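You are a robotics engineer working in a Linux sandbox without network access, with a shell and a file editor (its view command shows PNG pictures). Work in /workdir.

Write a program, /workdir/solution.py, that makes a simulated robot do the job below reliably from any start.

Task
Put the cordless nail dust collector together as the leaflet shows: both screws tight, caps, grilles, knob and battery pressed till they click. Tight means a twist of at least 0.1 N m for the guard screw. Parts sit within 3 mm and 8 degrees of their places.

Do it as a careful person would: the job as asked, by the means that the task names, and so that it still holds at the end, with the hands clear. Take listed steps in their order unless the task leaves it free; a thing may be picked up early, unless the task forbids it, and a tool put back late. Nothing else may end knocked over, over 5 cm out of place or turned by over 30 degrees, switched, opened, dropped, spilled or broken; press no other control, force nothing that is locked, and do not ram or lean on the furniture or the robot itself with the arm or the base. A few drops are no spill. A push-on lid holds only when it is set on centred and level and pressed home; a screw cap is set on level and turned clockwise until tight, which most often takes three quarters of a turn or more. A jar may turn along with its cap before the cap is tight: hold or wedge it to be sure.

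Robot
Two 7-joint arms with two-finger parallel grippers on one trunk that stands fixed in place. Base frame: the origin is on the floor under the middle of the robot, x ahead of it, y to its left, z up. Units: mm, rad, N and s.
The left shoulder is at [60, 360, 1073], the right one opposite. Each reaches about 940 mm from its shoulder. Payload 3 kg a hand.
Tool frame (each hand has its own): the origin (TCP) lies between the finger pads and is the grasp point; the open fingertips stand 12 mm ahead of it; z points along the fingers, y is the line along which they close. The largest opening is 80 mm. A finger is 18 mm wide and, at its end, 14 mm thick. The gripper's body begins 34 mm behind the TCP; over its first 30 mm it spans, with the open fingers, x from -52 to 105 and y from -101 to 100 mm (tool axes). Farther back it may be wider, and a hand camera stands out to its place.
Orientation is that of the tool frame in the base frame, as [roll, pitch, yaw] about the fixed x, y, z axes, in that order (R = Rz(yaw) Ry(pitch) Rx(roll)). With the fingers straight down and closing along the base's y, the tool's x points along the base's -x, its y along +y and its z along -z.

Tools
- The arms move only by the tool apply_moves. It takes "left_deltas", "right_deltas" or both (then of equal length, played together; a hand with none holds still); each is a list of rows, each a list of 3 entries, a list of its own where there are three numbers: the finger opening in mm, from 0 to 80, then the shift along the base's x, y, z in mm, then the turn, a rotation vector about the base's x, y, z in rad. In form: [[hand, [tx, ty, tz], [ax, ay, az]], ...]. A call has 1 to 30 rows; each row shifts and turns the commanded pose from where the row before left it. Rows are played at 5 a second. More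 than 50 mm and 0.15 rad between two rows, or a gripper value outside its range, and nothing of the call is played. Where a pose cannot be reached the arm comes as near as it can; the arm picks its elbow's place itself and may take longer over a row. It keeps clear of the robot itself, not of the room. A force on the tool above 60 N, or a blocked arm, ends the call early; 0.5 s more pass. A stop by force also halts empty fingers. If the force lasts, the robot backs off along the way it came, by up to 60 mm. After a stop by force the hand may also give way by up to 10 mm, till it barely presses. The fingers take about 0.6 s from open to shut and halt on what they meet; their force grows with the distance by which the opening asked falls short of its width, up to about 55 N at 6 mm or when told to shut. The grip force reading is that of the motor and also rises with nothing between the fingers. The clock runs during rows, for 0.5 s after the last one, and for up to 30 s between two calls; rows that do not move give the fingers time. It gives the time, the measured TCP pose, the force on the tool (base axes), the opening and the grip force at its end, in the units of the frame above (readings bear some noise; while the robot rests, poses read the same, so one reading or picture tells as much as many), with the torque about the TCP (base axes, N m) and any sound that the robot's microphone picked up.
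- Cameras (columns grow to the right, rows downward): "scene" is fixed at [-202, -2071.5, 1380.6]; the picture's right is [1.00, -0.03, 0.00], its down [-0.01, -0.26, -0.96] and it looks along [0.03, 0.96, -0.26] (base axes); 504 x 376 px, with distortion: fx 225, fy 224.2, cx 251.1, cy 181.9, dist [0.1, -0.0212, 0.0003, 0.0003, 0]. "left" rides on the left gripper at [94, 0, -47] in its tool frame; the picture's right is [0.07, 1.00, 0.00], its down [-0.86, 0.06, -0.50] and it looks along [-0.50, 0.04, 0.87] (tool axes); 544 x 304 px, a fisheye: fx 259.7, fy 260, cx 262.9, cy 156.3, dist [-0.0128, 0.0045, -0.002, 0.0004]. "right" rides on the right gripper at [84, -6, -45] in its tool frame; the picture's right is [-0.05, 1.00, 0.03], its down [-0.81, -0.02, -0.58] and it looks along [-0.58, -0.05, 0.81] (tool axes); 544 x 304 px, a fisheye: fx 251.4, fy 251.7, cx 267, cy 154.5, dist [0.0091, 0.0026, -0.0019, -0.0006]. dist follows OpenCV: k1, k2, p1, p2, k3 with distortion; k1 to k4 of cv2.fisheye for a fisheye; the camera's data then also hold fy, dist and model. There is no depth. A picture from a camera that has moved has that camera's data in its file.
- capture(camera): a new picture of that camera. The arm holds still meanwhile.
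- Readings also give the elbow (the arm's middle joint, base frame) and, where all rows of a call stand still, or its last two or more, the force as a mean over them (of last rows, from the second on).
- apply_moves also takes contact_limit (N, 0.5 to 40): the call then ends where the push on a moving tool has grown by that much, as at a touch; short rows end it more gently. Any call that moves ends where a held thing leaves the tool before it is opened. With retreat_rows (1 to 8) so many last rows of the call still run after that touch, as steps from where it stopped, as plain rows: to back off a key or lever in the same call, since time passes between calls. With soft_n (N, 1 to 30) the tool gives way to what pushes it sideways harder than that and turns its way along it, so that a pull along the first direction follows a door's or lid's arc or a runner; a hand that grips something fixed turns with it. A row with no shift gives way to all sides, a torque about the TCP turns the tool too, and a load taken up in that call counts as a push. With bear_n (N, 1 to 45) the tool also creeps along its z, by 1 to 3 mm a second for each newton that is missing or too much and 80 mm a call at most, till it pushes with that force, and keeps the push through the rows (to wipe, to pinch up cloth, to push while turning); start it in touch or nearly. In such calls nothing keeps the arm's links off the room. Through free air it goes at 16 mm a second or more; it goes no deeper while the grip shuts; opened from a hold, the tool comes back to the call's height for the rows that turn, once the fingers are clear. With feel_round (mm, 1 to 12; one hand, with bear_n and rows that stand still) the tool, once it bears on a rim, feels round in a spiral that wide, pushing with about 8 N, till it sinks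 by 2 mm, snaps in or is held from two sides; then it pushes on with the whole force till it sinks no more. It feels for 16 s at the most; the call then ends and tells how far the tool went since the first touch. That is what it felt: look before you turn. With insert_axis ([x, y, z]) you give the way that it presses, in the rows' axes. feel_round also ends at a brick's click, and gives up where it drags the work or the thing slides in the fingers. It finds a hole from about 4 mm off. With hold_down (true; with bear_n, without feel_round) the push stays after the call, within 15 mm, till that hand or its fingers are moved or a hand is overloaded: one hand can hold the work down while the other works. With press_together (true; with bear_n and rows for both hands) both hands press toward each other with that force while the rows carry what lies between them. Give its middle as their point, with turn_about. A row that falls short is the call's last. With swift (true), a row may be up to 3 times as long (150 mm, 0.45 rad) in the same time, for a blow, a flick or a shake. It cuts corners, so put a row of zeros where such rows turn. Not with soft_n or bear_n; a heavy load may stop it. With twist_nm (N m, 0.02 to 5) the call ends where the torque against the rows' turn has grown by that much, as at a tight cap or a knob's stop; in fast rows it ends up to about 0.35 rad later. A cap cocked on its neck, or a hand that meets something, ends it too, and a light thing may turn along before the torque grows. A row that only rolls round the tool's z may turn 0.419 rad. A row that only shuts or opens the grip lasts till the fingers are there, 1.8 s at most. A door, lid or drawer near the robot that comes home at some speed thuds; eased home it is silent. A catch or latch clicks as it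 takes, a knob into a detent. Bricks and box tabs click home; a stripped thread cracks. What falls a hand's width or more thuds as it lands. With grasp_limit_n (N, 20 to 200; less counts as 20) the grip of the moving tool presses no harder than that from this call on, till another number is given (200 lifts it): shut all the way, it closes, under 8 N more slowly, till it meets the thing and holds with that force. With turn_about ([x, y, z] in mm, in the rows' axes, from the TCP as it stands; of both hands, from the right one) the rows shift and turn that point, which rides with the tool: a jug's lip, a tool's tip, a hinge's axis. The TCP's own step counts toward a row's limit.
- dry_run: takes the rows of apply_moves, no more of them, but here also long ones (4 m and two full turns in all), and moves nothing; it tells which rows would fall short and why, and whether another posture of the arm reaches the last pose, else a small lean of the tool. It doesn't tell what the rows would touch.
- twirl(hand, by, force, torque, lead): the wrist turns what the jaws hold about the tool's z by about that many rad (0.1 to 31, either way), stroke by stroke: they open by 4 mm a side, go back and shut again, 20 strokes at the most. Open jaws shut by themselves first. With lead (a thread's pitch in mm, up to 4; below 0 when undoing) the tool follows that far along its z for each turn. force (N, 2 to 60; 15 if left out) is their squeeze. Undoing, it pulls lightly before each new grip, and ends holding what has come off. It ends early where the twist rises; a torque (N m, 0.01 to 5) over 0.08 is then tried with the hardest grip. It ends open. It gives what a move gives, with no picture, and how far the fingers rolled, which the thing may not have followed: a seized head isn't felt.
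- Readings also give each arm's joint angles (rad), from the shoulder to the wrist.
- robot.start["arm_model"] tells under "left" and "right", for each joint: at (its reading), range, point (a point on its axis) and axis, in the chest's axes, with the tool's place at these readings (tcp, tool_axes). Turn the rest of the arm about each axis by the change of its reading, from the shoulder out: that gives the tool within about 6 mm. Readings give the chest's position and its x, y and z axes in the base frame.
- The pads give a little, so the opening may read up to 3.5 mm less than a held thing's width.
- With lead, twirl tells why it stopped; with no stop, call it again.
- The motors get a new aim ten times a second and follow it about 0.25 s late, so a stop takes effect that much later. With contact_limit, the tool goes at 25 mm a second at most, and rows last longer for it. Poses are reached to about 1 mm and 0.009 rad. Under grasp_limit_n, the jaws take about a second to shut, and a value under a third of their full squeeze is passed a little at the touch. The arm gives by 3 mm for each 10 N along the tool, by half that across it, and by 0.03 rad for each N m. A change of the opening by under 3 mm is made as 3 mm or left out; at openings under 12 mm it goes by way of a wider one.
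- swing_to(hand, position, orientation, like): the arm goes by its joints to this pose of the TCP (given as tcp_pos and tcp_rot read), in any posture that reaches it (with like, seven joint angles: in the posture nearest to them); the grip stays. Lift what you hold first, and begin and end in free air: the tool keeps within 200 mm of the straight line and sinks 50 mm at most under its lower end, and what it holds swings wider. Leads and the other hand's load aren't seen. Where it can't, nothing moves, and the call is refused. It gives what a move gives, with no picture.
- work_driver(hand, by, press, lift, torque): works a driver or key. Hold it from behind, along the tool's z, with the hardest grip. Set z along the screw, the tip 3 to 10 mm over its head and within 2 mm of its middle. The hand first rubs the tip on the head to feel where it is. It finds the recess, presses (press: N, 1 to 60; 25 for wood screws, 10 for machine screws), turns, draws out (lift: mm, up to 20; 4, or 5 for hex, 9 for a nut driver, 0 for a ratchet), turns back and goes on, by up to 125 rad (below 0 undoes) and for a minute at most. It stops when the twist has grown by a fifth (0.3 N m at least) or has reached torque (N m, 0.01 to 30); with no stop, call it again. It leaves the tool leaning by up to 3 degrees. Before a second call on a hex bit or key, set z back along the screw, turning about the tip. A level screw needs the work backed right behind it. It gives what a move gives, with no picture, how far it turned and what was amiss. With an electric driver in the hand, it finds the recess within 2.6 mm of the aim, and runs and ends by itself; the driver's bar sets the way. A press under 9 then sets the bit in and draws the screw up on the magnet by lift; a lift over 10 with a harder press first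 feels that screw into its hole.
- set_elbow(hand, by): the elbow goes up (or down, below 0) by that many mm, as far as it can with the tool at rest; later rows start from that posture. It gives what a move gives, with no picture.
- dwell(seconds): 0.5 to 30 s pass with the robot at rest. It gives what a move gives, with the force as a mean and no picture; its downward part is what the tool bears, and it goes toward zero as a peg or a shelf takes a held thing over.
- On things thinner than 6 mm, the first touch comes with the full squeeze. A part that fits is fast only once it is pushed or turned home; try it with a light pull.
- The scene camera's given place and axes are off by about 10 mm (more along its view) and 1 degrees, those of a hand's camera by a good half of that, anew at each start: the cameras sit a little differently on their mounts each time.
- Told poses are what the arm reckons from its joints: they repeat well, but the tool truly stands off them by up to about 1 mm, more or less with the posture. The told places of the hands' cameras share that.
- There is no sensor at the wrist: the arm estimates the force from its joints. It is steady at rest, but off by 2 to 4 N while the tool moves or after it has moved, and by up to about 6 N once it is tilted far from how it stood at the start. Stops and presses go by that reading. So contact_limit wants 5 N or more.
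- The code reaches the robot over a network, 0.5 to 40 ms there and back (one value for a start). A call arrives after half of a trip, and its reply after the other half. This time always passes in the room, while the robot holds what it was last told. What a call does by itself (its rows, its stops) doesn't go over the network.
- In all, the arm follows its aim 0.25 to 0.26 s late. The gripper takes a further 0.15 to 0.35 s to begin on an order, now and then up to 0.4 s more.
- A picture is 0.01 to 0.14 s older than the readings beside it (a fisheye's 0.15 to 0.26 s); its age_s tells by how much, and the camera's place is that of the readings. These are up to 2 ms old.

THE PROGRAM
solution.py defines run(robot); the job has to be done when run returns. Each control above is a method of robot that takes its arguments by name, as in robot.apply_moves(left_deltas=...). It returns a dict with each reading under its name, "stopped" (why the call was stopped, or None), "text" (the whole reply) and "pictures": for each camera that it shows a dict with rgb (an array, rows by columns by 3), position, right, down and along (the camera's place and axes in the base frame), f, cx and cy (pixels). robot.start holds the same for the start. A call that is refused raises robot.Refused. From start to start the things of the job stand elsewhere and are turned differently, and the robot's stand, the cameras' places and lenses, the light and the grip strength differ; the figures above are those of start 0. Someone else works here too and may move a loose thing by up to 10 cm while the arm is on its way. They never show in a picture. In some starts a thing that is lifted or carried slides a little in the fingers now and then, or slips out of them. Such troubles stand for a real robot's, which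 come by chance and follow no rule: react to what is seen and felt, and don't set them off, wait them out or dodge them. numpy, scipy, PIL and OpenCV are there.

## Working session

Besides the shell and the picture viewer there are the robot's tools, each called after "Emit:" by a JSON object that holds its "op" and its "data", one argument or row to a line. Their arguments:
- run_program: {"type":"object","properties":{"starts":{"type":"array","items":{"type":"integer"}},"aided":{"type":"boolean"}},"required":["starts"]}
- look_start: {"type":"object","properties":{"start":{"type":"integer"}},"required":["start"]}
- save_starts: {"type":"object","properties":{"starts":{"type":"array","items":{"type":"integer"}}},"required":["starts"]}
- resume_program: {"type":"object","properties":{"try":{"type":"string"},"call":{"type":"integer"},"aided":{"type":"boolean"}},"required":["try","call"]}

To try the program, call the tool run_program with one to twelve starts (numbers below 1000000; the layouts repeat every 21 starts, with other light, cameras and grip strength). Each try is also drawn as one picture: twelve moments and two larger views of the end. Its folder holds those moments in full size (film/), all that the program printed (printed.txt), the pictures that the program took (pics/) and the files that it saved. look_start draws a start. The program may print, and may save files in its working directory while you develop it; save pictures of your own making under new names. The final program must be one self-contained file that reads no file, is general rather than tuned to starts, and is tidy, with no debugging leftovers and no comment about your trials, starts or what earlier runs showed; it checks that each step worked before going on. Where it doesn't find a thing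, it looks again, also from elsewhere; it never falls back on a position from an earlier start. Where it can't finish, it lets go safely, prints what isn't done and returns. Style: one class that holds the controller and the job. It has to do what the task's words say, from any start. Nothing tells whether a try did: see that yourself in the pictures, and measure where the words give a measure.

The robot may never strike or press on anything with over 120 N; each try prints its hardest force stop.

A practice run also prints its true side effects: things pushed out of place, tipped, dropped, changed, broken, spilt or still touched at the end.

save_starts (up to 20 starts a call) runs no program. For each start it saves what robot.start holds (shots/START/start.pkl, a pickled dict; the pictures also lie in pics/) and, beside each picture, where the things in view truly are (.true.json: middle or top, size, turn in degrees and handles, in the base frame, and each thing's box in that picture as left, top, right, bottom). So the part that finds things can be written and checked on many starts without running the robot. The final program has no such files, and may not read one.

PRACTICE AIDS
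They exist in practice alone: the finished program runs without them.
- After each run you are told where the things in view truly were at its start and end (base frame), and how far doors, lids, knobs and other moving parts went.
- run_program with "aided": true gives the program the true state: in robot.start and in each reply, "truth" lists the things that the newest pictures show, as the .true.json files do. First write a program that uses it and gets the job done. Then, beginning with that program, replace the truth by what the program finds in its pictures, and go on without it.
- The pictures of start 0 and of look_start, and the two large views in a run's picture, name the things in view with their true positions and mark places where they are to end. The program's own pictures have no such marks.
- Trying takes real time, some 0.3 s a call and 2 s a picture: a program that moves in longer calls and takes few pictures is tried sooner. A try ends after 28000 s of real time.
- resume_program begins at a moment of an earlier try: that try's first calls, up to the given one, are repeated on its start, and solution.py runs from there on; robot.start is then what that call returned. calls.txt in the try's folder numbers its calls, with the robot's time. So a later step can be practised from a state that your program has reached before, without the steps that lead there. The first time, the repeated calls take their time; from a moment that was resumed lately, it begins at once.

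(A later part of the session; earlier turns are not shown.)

```bash
cd /workdir && wc -l src/*.py dev/*.py && cat src/a_geometry.py
```

```text
  185 src/a_geometry.py
  195 src/b_vision.py
  177 src/c_finding.py
  237 src/d_planning.py
   81 dev/base.py
   18 dev/cmp.py
  115 dev/collect1.py
   33 dev/geo.py
   11 dev/lst.py
   17 dev/lst2.py
   11 dev/lst3.py
   99 dev/meas.py
   10 dev/mont.py
   33 dev/off.py
   16 dev/pk.py
    5 dev/t1.py
   13 dev/t10.py
   16 dev/t11.py
   15 dev/t12.py
   15 dev/t13.py
    8 dev/t14.py
   26 dev/t15.py
   15 dev/t16.py
   30 dev/t2.py
   17 dev/t3.py
   13 dev/t4.py
   13 dev/t5.py
   22 dev/t6.py
    5 dev/t7.py
   15 dev/t8.py
   30 dev/t9.py
 1496 total
"""Puts the cordless nail dust collector together.

Lengths are in mm, forces in N, and angles in degrees unless a name says otherwise.
A pose is a 4 x 4 matrix in the robot's base frame.
"""
import itertools
from types import SimpleNamespace as Record

import cv2
import numpy as np
from scipy.optimize import least_squares
from scipy.spatial.distance import cdist
from scipy.spatial.transform import Rotation

X, Y, Z = np.eye(3)
BOTH = (1, -1)


# ---------------------------------------------------------------- poses

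def shift(*xyz):
    pose = np.eye(4)
    pose[:3, 3] = xyz
    return pose


def twist(vector):
    """A pose from a shift and a rotation vector."""
    pose = shift(*vector[:3])
    pose[:3, :3] = cv2.Rodrigues(np.radians(np.asarray(vector[3:6], float)))[0]
    return pose


def turn(axis, angle):
    return twist(np.r_[0, 0, 0, axis * angle])


def rotation_of(pose):
    return Rotation.from_matrix(pose[:3, :3]).as_rotvec(degrees=True)


def inverse(pose):
    return np.linalg.inv(pose)


def carry(pose, points):
    return np.asarray(points) @ pose[:3, :3].T + pose[:3, 3]


def length(vectors):
    return np.linalg.norm(vectors, axis=-1)


def unit(vectors):
    return vectors / (length(vectors)[..., None] + 1e-9)


def dot(a, b):
    return (a * b).sum(-1)


def angle_between(a, b):
    return np.degrees(np.arccos(np.clip(dot(unit(a), unit(b)), -1, 1)))


def lattice(*axes):
    return np.array(list(itertools.product(*axes)), float)


def spread(half, step):
    """Values from -half to half, zero among them."""
    return np.arange(-int(half / step), int(half / step) + 1) * step


# ---------------------------------------------------------------- shapes
# A shape is a list of convex pieces. Each piece holds samples of its edges:
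# place, direction, the normals of the two faces that meet there, and the edge's rounding.

SLABS = unit(np.array([(np.cos(a), np.sin(a), 0) for a in np.arange(6) * np.pi / 6]
                      + [(0, 0, 1), (1, 0, 1), (-1, 0, 1), (0, 1, 1), (0, -1, 1)]))


def piece(edges, solid=True):
    edges = np.array(edges, float)
    place, first, second, rounding = edges[:, :3], edges[:, 6:9], edges[:, 9:12], edges[:, 12:]
    hull = np.vstack([place + rounding * n for n in (first, second, unit(first + second))])
    reach = hull @ SLABS.T
    return Record(edges=edges, solid=solid, hull=np.unique(hull.round(2), axis=0),
                  low=reach.min(0) + .5, high=reach.max(0) - .5)


def along(low, high):
    count = int(np.clip(np.sqrt(high - low) * 1.7, 3, 28))
    return low + (high - low) * (np.arange(count) + .5) / count


def box(x, y, half_x, half_y, bottom, top, rounding=0.):
    """A block; without height it is the outline of an opening in a top face."""
    ends = np.array([[x - half_x, y - half_y, bottom], [x + half_x, y + half_y, top]]) + [[rounding], [-rounding]]
    axes, edges = np.eye(3), []
    for run, a, b in ((0, 1, 2), (1, 0, 2), (2, 0, 1)):
        for i, j in itertools.product((0, 1), (0, 1)):
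            if top > bottom or (run < 2 and j):
                second = axes[b] * (2 * j - 1)
                first = axes[a] * (2 * i - 1) if top > bottom else second
                corner = axes[a] * ends[i, a] + axes[b] * ends[j, b]
                edges += [np.r_[corner + axes[run] * s, axes[run], first, second, rounding] for s in along(*ends[:, run])]
    return piece(edges, top > bottom)


def rim(x, y, z, radius, facing, rounding=0., wall=True):
    count = 4 * int(2 + 1.2 * np.sqrt(radius))
    spokes = [turn(Z, 360 * i / count)[:3, 0] for i in range(count)]
    return [np.r_[(x, y, z - facing * rounding) + spoke * (radius - rounding), np.cross(Z, spoke),
                  spoke if wall else Z * facing, Z * facing, rounding] for spoke in spokes]


def cylinder(x, y, radius, bottom, top, rounding=0., widening=0.):
    flanks = [np.r_[x, y, z, Z * side, np.zeros(6), radius + widening * (z - bottom) / (top - bottom)]
              for side in BOTH for z in along(bottom + rounding, top - rounding)]
    return piece(rim(x, y, bottom, radius, -1, rounding) + rim(x, y, top, radius + widening, 1, rounding) + flanks)


def hole(x, y, z, radius, facing=1):
    return piece(rim(x, y, z, radius, facing, wall=False), solid=False)


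def shape(*pieces):
    solids = [p for p in pieces if p.solid]
    hull = np.vstack([p.hull for p in solids])
    middle = (hull.min(0) + hull.max(0)) / 2
    pieces = solids + [p for p in pieces if not p.solid]
    return Record(edges=np.vstack([p.edges for p in pieces]), solids=solids, hull=hull, middle=middle,
                  owner=np.repeat(np.arange(len(pieces)), [len(p.edges) for p in pieces]),
                  radius=length(hull - middle).max(),
                  low=np.array([p.low for p in solids]), high=np.array([p.high for p in solids]))


def hidden(form, pose, eye, points):
    """For each point and each solid piece of the shape: whether the piece hides the point from the eye."""
    back = inverse(pose)
    start = carry(back, eye) @ SLABS.T
    run = (carry(back, points) @ SLABS.T - start)[:, None] + 1e-9
    near, far = (form.low - start) / run, (form.high - start) / run
    enter, leave = np.minimum(near, far).max(-1), np.maximum(near, far).min(-1)
    return (enter < leave) & (enter < 1) & (leave > 0)


def fingers(opening):
    return shape(*[box(0, s * (opening / 2 + 7.3), 9.3, 8, -12, 12.7) for s in BOTH],
                 *[box(0, s * (opening / 2 + 14), 12, 15, -60, -6) for s in BOTH])


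def pad(side):
    """The edges of an open finger's pad that its own camera sees."""
    return piece([np.r_[8.5, side * y, z, Y, X, X, 0] for y in np.arange(41.5, 49) for z in (-5.8, 11.2)]
                 + [np.r_[8.5, side * 49.5, z, Z, X, X, 0] for z in np.arange(-4, 11, 1.5)]
                 + [np.r_[-8.5, side * 40, z, Z, X, X, 0] for z in (-4.5, -3, -1.5, 7, 8.5, 10)])


SHAPES = {
    'pads': shape(*map(pad, BOTH)),
    'housing': shape(box(0, 0, 88, 125, -42, 0), box(5, 0, 37, 78, 0, 0), box(69, -40, 10.55, 30.55, 0, 0),
                     *[hole(5, 94 * s, 0, 3.25) for s in BOTH], *[hole(-66, 55 * s, 0, 4.5) for s in BOTH],
                     *[cylinder(5 + 30 * s, -94 * s, 3, 0, 7) for s in BOTH], cylinder(69, 70, 3, 0, 11)),
    'board': shape(box(-5, 0, 165, 440, -54, -42), box(-45, -205, 12, 40, -42, -26), box(-110, 310, 14, 75, -42, -31),
                   *[hole(-45, -205 + 22 * s, -26, 3.5) for s in BOTH],
                   *[hole(-110, 310 + 55 * s, -31, 4.7) for s in BOTH]),
    'blocks': shape(box(-45, -205, 12, 40, -42, -26), box(-110, 310, 14, 75, -42, -31)),
    'leaflet': shape(box(160, 0, 160, 210, -6, 0)),
    'fan': shape(cylinder(0, 0, 33, 0, 8), cylinder(0, 0, 9, 8, 18), hole(0, 0, 18, 3.3)),
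    'cap': shape(cylinder(0, 0, 8.5, 0, 10, 1), hole(0, 0, 0, 3.2, -1)),
    'guard': shape(box(0, 0, 43, 106, 0, 4), box(0, 0, 18, 4, 4, 24, 1),
                   *[box(0, 41 * s, 38.5, 28.5, 4, 10) for s in BOTH],
                   *[hole(x * s, -94 * s, 4, 3.4) for s in BOTH for x in (0, 30)]),
    'screw': shape(cylinder(0, 0, 2, 0, 3), cylinder(0, 0, 3, 3, 11), cylinder(0, 0, 5.5, 11, 15, .5), hole(0, 0, 15, 3.5)),
    'filter': shape(box(0, 0, 35, 25, 0, 20)),
    'grille': shape(box(0, 0, 38, 28, 0, 11), *[box(x, 0, 2.75, 21.5, 11, 11) for x in spread(28, 9.2)]),
    'battery': shape(box(0, 0, 10, 30, 0, 46)),
    'knob': shape(cylinder(0, 0, 13, 0, 16, 1), hole(0, 0, 0, 3.2, -1)),
    'rest': shape(box(0, 0, 17, 85, 11, 33, 6), *[cylinder(0, 55 * s, 4, 0, 11) for s in BOTH]),
    'driver': shape(cylinder(0, 0, 1, 0, 4, 0, 2), cylinder(0, 0, 3, 4, 98), cylinder(0, 0, 13.3, 98, 128, 6),
                    cylinder(0, 0, 13, 123, 150, 0, 3), cylinder(0, 0, 16, 145, 184, 2.1, 1),
                    cylinder(0, 0, 17, 174, 204, 10)),
}
```

```bash
cd /workdir && cat src/b_vision.py
```

```text
# ---------------------------------------------------------------- pictures

def make_view(picture, offset, correction, tool, opening):
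    """A picture with its lens, its camera's pose, and the fingers that stand before the camera."""
    image = np.asarray(picture['rgb'], np.float32)
    told = shift(*offset + picture['position'])
    told[:3, :3] = Rotation.from_matrix(np.array([picture[k] for k in ('right', 'down', 'along')]).T).as_matrix()
    smooth = cv2.GaussianBlur(16 * np.sqrt(image + 8), (0, 0), .6)
    across, down = (cv2.Scharr(smooth, -1, *order) / 32 for order in ((1, 0), (0, 1)))
    xx, yy, xy = dot(across, across), dot(down, down), dot(across, down)
    grain = np.dstack([xx - yy, 2 * xy, xx + yy]) / (xx + yy + 16)[..., None]
    return Record(image=image, grain=grain, told=told, camera=told @ correction,
                  tool=tool, screens=[(fingers(opening), tool)],
                  focus=np.array([picture['f'], picture['fy']]), centre=np.array([picture['cx'], picture['cy']]),
                  distortion=np.r_[picture['dist'][::-1], 1])


def project(view, points, camera=None):
    local = carry(inverse(view.camera if camera is None else camera), points)
    off_axis = np.hypot(local[..., 0], local[..., 1]) + 1e-9
    angle = np.arctan2(off_axis, local[..., 2])
    radius = angle * np.polyval(view.distortion, np.minimum(angle, 1.2) ** 2)
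    return view.centre + view.focus * local[..., :2] * (radius / off_axis)[..., None]


def sample(image, pixels, smoothness=cv2.INTER_LINEAR):
    pixels = np.asarray(pixels, np.float32)
    grid = pixels.reshape(len(pixels), -1, 2)
    values = cv2.remap(image, grid, None, smoothness, borderMode=cv2.BORDER_REPLICATE)
    return values.reshape(pixels.shape[:-1] + image.shape[2:])


def in_picture(view, pixels):
    size = np.array(view.image.shape[1::-1])
    return (pixels > 3).all(-1) & (pixels < size - 4).all(-1) & (length(pixels - view.centre) < .47 * size[0])


def in_sight(view, points, screens=()):
    seen = in_picture(view, project(view, points))
    for form, pose in (*view.screens, *screens):
        seen[seen] = ~hidden(form, pose, view.camera[:3, 3], points[seen]).any(-1)
    return seen


def outline(view, form, pose, screens=()):
    """The shape's visible edge samples: places in its own frame, and their normals in the picture."""
    edges = form.edges
    place, run, first, second, rounding = edges[:, :3], edges[:, 3:6], edges[:, 6:9], edges[:, 9:12], edges[:, 12]
    to_eye = carry(inverse(pose), view.camera[:3, 3]) - place
    square = to_eye - run * dot(to_eye, run)[:, None]
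    facing = np.sort([dot(unit(to_eye), first), dot(unit(to_eye), second)], axis=0)
    flank, crease = length(first) == 0, facing[0] > 0
    side = unit(np.cross(run, to_eye))
    side[dot(side, first + second) < 0] *= -1
    grazing = unit(side + unit(square) * (rounding / (length(square) + 1e-9))[:, None])
    place = place + rounding[:, None] * np.where(crease[:, None], unit(first + second), grazing)
    seen = np.where(flank, length(square) > rounding + .1 * length(to_eye), facing[1] > .08)
    seen &= ~(crease & (rounding > 2))
    others = form.owner[seen, None] != np.arange(len(form.solids))
    seen[seen] = ~(hidden(form, pose, view.camera[:3, 3], carry(pose, place[seen])) & others).any(-1)
    seen[seen] = in_sight(view, carry(pose, place[seen]), screens)
    place, run = place[seen], run[seen]
    heading = unit(project(view, carry(pose, place + .1 * run)) - project(view, carry(pose, place)))
    return place, heading[:, ::-1] * (-1, 1)


def nearest_edges(view, pixels, normals, reach):
    """For each sample, how far along its normal the picture has an edge, and how clear that edge is."""
    steps = spread(reach + 1, .5)
    line = pixels[:, None] + normals[:, None] * steps[:, None]
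    sideways = normals[:, None, ::-1] * (-.7, .7)
    profile = sum(sample(view.image, line + k * sideways, cv2.INTER_CUBIC) for k in (-1, 0, 1)) / 3
    slope = length(profile[:, 2:] - profile[:, :-2])
    before, here, after, steps = slope[:, :-2], slope[:, 1:-1], slope[:, 2:], steps[2:-2]
    merit = np.sqrt(here) * (here >= before) * (here >= after) * np.exp(-.7 * (steps / reach) ** 2)
    best = np.arange(len(pixels)), merit.argmax(1)
    offset = steps[best[1]] + .25 * (before - after)[best] / ((before - 2 * here + after)[best] - 1e-6)
    contrast = here[best] * 8 / np.sqrt(np.abs(profile.mean((1, 2))) + 8)
    found = merit[best] > 0
    return offset * found, np.clip((contrast - 2.5) / 8, 0, 1) * found


def match_edges(views, form, pose, reach, screens=()):
    matches = []
    for view in views:
        place, normals = outline(view, form, pose, screens)
        if len(place):
            pixels = project(view, carry(pose, place))
            offset, weight = nearest_edges(view, pixels, normals, reach)
            matches.append(Record(view=view, place=place, normals=normals, offset=offset, weight=weight,
                                  pixels=pixels + normals * offset[:, None]))
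    return matches


def misfit(match, pose, camera=None):
    return dot(project(match.view, carry(pose, match.place), camera) - match.pixels, match.normals) * match.weight


def agreement(view, pixels, normals):
    """From -1 to 1: how well the picture's edges at the pixels run as the normals ask."""
    doubled = np.stack([normals[:, 0] ** 2 - normals[:, 1] ** 2, 2 * normals[:, 0] * normals[:, 1]], -1)
    return dot(sample(view.grain, pixels)[..., :2], doubled)


def refine(views, form, pose, freedom, reaches=(4, 2.5, 1.5), screens=(), axes=np.eye(4), expected=None):
    """Fits the shape's edges to the pictures.

    freedom says how far the pose is likely to stand off the expected one, along and about the axes.
    The result holds the pose, the share of its edges that the pictures bear out, and the evidence for it.
    """
    expected = pose if expected is None else expected
    pivot = axes.copy()
    pivot[:3, 3] = carry(expected, form.middle)
    rest = inverse(pivot) @ expected
    begun = inverse(pivot) @ pose @ inverse(rest)
    change = np.r_[begun[:3, 3], rotation_of(begun)]
    for reach in reaches:
        matches = match_edges(views, form, pose, reach, screens)

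        def errors(values):
            moved = pivot @ twist(values) @ rest
            return np.concatenate([np.zeros(0)] + [misfit(m, moved) for m in matches])

        for _ in range(3):
            error = errors(change)
            slopes = np.stack([(errors(change + step) - error) / .01 for step in np.eye(6) * .01], 1)
            trust = 1 / (.35 + (2.5 * error / reach) ** 2)
            prior = 1 / np.square(freedom, dtype=float)
            change = change - np.linalg.solve(slopes.T * trust @ slopes + np.diag(prior),
                                              slopes.T * trust @ error + prior * change)
        pose = pivot @ twist(change) @ rest
    support = extent = 0
    for m in match_edges(views, form, pose, 2, screens):
        room = 1 / np.exp(-cdist(m.pixels, m.pixels, 'sqeuclidean') / 3).sum(1)
        support += room @ (np.exp(-m.offset ** 2 / 1.5) * np.sqrt(m.weight) * (agreement(m.view, m.pixels, m.normals) > .25))
        extent += room.sum()
    return Record(pose=pose, share=support / (extent + 3), evidence=support - .3 * extent)


def sweep(views, form, poses, shifts, keep, screens=()):
    """Tries every pose at every shift and gives the few that suit the pictures' edges best."""
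    ranking = []
    for pose in poses:
        merit = np.zeros(len(shifts))
        for view in views:
            place, normals = outline(view, form, pose, screens)
            if len(place):
                points = carry(pose, place)
                pixels = project(view, points)
                slopes = np.stack([project(view, points + axis) - pixels for axis in np.eye(3)])
                merit += (agreement(view, pixels + np.tensordot(shifts, slopes, 1), normals) - .2).sum(1)
        ranking.append((merit.max(), shift(*shifts[merit.argmax()]) @ pose))
    return [pose for _, pose in sorted(ranking, key=lambda entry: -entry[0])[:keep]]


def best_fit(views, form, poses, freedom, **options):
    return max((refine(views, form, pose, freedom, **options) for pose in poses), key=lambda fit: fit.evidence)


def calibrate(views, housing):
    """The housing's pose, and the error of the camera's told pose, from pictures of one open hand.

    The housing, seen from several sides, gives the camera's turn; the finger pads give its place.
    """
    form, pads, values = SHAPES['housing'], SHAPES['pads'], np.zeros(10)
    bare = [Record(**{**vars(v), 'screens': [], 'camera': inverse(v.tool) @ v.told}) for v in views]
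    mount, guess, on_pads = bare[0].camera, housing, []

    def unpack(v):
        return guess @ twist(np.r_[v[6:9], 0, 0, v[9]]), twist(v[:6])

    def errors(v):
        pose, fix = unpack(v)
        return np.concatenate([misfit(m, pose, m.view.told @ fix) for m in on_housing]
                              + [misfit(m, np.eye(4), mount @ fix) for m in on_pads] + [v * .01])

    on_housing = []
    for view in views:
        poses = sweep([view], form, [housing @ turn(Z, a) for a in spread(2, 1)],
                      lattice(spread(30, 1.5), spread(30, 1.5), spread(18, 6)), 2)
        alone = best_fit([view], form, poses, (20, 20, 20, 3, 3, 3), reaches=(6, 4, 2.5, 1.5))
        on_housing += match_edges([view], form, alone.pose, 1.5) if alone.share > .4 else []
    for step, reach in enumerate((3, 2, 1.5, 1.5, 1.5)):
        values = least_squares(errors, values, loss='cauchy' if step else 'soft_l1', f_scale=reach / 3).x
        housing, correction = unpack(values)
        for view, own in zip(views, bare):
            view.camera, own.camera = view.told @ correction, mount @ correction
        on_housing = match_edges(views, form, housing, reach)
        if step == 1:
            poses = sweep(bare, pads, [np.eye(4)], lattice(*[spread(5, .7)] * 3), 1)
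            seen = best_fit(bare, pads, poses, (9, 9, 9, .01, .01, .01))
            on_pads = match_edges(bare, pads, seen.pose, 1.5) if seen.share > .35 else []
    return housing, correction
```

```bash
cd /workdir && cat src/c_finding.py
```

```text
# ---------------------------------------------------------------- the parts
# Heights are measured from the housing's top. A part's own frame stands at its foot, turned as when assembled.

BOARD, TABLE = -42., -54.
UPRIGHT, ON_SIDE, UPSIDE_DOWN = (turn(Y, a) for a in (0, 90, 180))


def kind_of_part(name, seats, entry, breadth, tint=None, attitudes=(UPRIGHT,), turned=False):
    """entry: how far above its seat the part meets the housing. turned: the part is round."""
    return Record(name=name, form=SHAPES[name], seats=[shift(*seat) for seat in seats], entry=entry, breadth=breadth,
                  tint=tint, attitudes=attitudes, turned=turned, small=SHAPES[name].radius < 20,
                  spins=np.array([turn(Z, a) for a in range(0, 360, 10 if turned else 180)]))


FAN = kind_of_part('fan', [(5, -41, -30), (5, 41, -30)], 30, 60, (-150, .45), turned=True)
CAP = kind_of_part('cap', [(5, -41, -11.5), (5, 41, -11.5)], 6, 17, (-2, .8), (UPRIGHT, ON_SIDE, UPSIDE_DOWN), True)
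GUARD = kind_of_part('guard', [(5, 0, 0)], 7, 86)
SCREW = kind_of_part('screw', [(5, 94, 0), (5, -94, 0)], 4, 11, None, (turn(Y, 74), UPSIDE_DOWN), True)
FILTER = kind_of_part('filter', [(5, 41, 4), (5, -41, 4)], 6, 50, (41, .22))
GRILLE = kind_of_part('grille', [(5, 41, 17), (5, -41, 17)], 7, 50)
BATTERY = kind_of_part('battery', [(69, -40, -24)], 24, 40, (135, .25), (UPRIGHT, ON_SIDE))
KNOB = kind_of_part('knob', [(69, 70, 1.7)], 9.5, 26, None, (UPRIGHT, ON_SIDE, UPSIDE_DOWN), True)
REST = kind_of_part('rest', [(-66, 0, -11)], 11, 34, (-15, .25), [turn(Y, a) for a in (0, 33, -33, 90, -90)])
DRIVER = kind_of_part('driver', [], 0, 26, (28, .6), (turn(Y, 88),), True)


# ---------------------------------------------------------------- finding the parts

PLAN_CELL = 1.5
PLAN = lattice(spread(270, PLAN_CELL) + 40, spread(600, PLAN_CELL), [BOARD + 4]).reshape(361, 801, 3)


def blur(image, sigma):
    return cv2.GaussianBlur(np.asarray(image, np.float32), (0, 0), sigma)


def disc(radius):
    return cv2.getStructuringElement(cv2.MORPH_ELLIPSE, (2 * radius + 1,) * 2)


def cover(view, things, border=0):
    """The pixels that the things fill, with a border in pixels."""
    mask = np.zeros(view.image.shape[:2], np.uint8)
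    for form, pose in things:
        for solid in form.solids:
            corners = np.clip(project(view, carry(pose, solid.hull)), -2000, 2000)
            cv2.fillConvexPoly(mask, cv2.convexHull(corners.round().astype(np.int32)), 1)
    return cv2.dilate(mask, disc(border))


def colours(view, board, things):
    """The view's colours as logarithms, measured against the board's grey."""
    if not hasattr(view, 'colour'):
        points = carry(board, lattice(spread(150, 8), spread(430, 8), [BOARD]))
        pixels, colour = project(view, points), np.log(blur(view.image, .7) + 8)
        bare = in_sight(view, points) & (sample(cover(view, things, 2), pixels) == 0)
        view.colour = colour - np.median(sample(colour, pixels)[bare] if bare.sum() > 20 else colour.reshape(-1, 3), 0)
    return view.colour


def likeness(kind, colour):
    """From 0 to 1: how much the colours are that of the kind of part."""
    chroma = colour @ np.exp(2j * np.pi * np.arange(3) / 3).astype(np.complex64)
    if kind.tint is None:
        return np.clip(2 - np.abs(chroma) / .15, 0, 1) * (np.clip(-colour.mean(-1), 0, 1) if kind is GUARD else 1)
    chroma = chroma * np.exp(-1j * np.radians(kind.tint[0])) / kind.tint[1]
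    return np.clip(chroma.real - 1.3 * np.abs(chroma.imag), 0, 1) * np.clip(3.2 - chroma.real, 0, 1)


def cue(kind, colour, free):
    """A map that peaks where a part of the kind may lie, from colours laid out on the board's plane."""
    size, light, match = kind.breadth / PLAN_CELL, colour.mean(-1), likeness(kind, colour) * free
    if kind.tint or kind is GUARD:
        return blur(match, .3 * size) - cv2.blur(match, (int(2.5 * size),) * 2)
    across, down = np.gradient(light)
    grain = (across + 1j * down) ** 2 * match
    if kind is KNOB:
        grain /= np.abs(grain) + 4e-4
        offsets = lattice(spread(13, 1), spread(13, 1)).reshape(27, 27, 2) @ (1, 1j)
        ring = np.exp(2j * np.angle(offsets) - (np.abs(offsets) - size / 2) ** 2 / 2) / (8 * size)
        roundness = cv2.filter2D(grain.real, -1, ring.real) + cv2.filter2D(grain.imag, -1, ring.imag)
        return blur(cv2.dilate(np.maximum(roundness, 0) ** 2, disc(2)), 1.5) * match
    striped = np.hypot(blur(grain.real, .3 * size), blur(grain.imag, .3 * size))
    if kind is GRILLE:
        return 4 * np.sqrt(striped)
    speckled = np.sqrt(np.maximum(blur(np.abs(grain), .3 * size) - 1.1 * striped, 0))
    return 6 * np.sqrt(speckled * blur(cv2.morphologyEx(light, cv2.MORPH_TOPHAT, disc(4)) * free, .3 * size))


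def likely_spots(kind, views, board, things, front, count):
    """The most promising places for a part of the kind, apart from the things known and behind the table's front."""
    total, weights = np.zeros((2,) + PLAN.shape[:2])
    points = carry(board, PLAN)
    for view in views:
        pixels, ray = project(view, points), view.camera[:3, 3] - points
        free = in_picture(view, pixels) & (sample(cover(view, [*things, *view.screens], 2), pixels) == 0)
        weight = (ray[..., 2] * 9e4 / length(ray) ** 3) ** 2 * blur(free, .15 * min(kind.breadth, 30)) ** 6
        total += weight * cue(kind, sample(colours(view, board, things), pixels), free)
        weights += weight
    merit = total / (weights + .05) * (PLAN[..., 0] > front)
    spots, least = [], max(.08, .25 * merit.max())
    while len(spots) < count and merit.max() > least:
        peak, cut = np.unravel_index(merit.argmax(), merit.shape), .45 * merit.max()
        around = length(points - points[peak]) < 1.6 * kind.form.radius
        labels = cv2.connectedComponents((around & (merit > cut)).astype(np.uint8))[1]
        blob = labels == labels[peak]
        spots.append(np.average(points[blob], 0, merit[blob] - cut * (kind.form.radius < 60)))
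        merit[blob | (length(points - spots[-1]) < 1.2 * kind.form.radius + 4)] = 0
    return spots


def best_views(views, point, count, things=()):
    seeing = [v for v in views if in_sight(v, point + lattice(*[spread(6, 6)] * 3), things).mean() > .3]
    return sorted(seeing, key=lambda v: length(v.camera[:3, 3] - point))[:count]


def nearby(things, point, distance):
    return [(form, pose) for form, pose in things if length(carry(pose, form.hull) - point).min() < distance]


def purity(kind, views, pose):
    """From 0 to 1: how well the colours inside the part's outline suit its kind."""
    values = np.concatenate([likeness(kind, v.colour[cover(v, [(kind.form, pose)]) > 0]) for v in views])
    return values.sum() / (len(values) + 5)


def resting(form, pose, spot, level):
    """The pose moved so that the shape's middle is over the spot and its lowest point at the level."""
    return shift(*(spot - carry(pose, form.middle))[:2], level - carry(pose, form.hull)[:, 2].min()) @ pose


def grounds(kind, board, spot):
    """The levels and slopes on which a part may rest at the spot: the board, the table, or the step between."""
    local = carry(inverse(board), spot) + 5 * X
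    beyond = np.abs(local[:2]) - (165, 440)
    edge = np.cross(Z, board[:3, beyond.argmax()]) * np.sign(local[beyond.argmax()])
    options = [(BOARD, 0, beyond.max() < 20), (TABLE, 0, beyond.max() > -5),
               (TABLE, 17, not kind.small and -15 < beyond.max() < kind.form.radius)]
    return [(board[2, 3] + level, turn(edge, slope)) for level, slope, possible in options if possible]


def play_of(kind):
    """How far a resting part's pose may stand off a first guess."""
    return (4, 4, .7, .5, .5, 10) if kind.small else (4, 4, 3, 5, 5, 6)


def examine(kind, views, board, things, spot):
    """The best fit of a part of the kind at the spot, over all the ways in which it can lie, or None."""
    form, views = kind.form, best_views(views, spot, 5, things)
    for view in views:
        colours(view, board, things)
    things, fits = nearby(things, spot, form.radius + 60), []
    span = spread(9 if kind.small else 20, .6 + .018 * form.radius)
    for attitude, (level, slope) in itertools.product(kind.attitudes if views else [], grounds(kind, board, spot)):
        yaws = np.arange(0, 360 if kind.turned else 180, min(15, 300 / form.radius))
        poses = [resting(form, slope @ turn(Z, yaw) @ attitude, spot, level)
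                 for yaw in ([0] if kind.turned and abs(attitude[2, 2]) > .99 else yaws)]
        if form.radius > 60:
            poses = sorted(poses, key=lambda pose: -purity(kind, views[:2], pose))[:16]
        poses = sweep(views[:3], form, poses, lattice(span, span, [0]), 6 if kind is SCREW else 2, things)
        fits.append(best_fit(views, form, poses, play_of(kind), screens=things))
    return max(fits, key=lambda fit: fit.evidence, default=None)


def label_up(views, pose, things):
    """The battery's pose, turned end for end if its lettering is not at the top."""
    lettering = 0
    for view, face in itertools.product(views, BOTH):
        ends = [carry(pose, lattice([10 * face], spread(22, .5), 23 + end * np.arange(9, 19, .5))) for end in BOTH]
        ray = view.camera[:3, 3] - pose[:3, 3]
        facing = face * unit(ray) @ pose[:3, 0]
        if facing > .3 and all(in_sight(view, end[::37], things).all() for end in ends):
            top, bottom = (sample(view.image, project(view, end))[:, 0].std() for end in ends)
            lettering += facing * (top - bottom)
    return pose if lettering >= 0 else pose @ shift(0, 0, 46) @ turn(X, 180)
```

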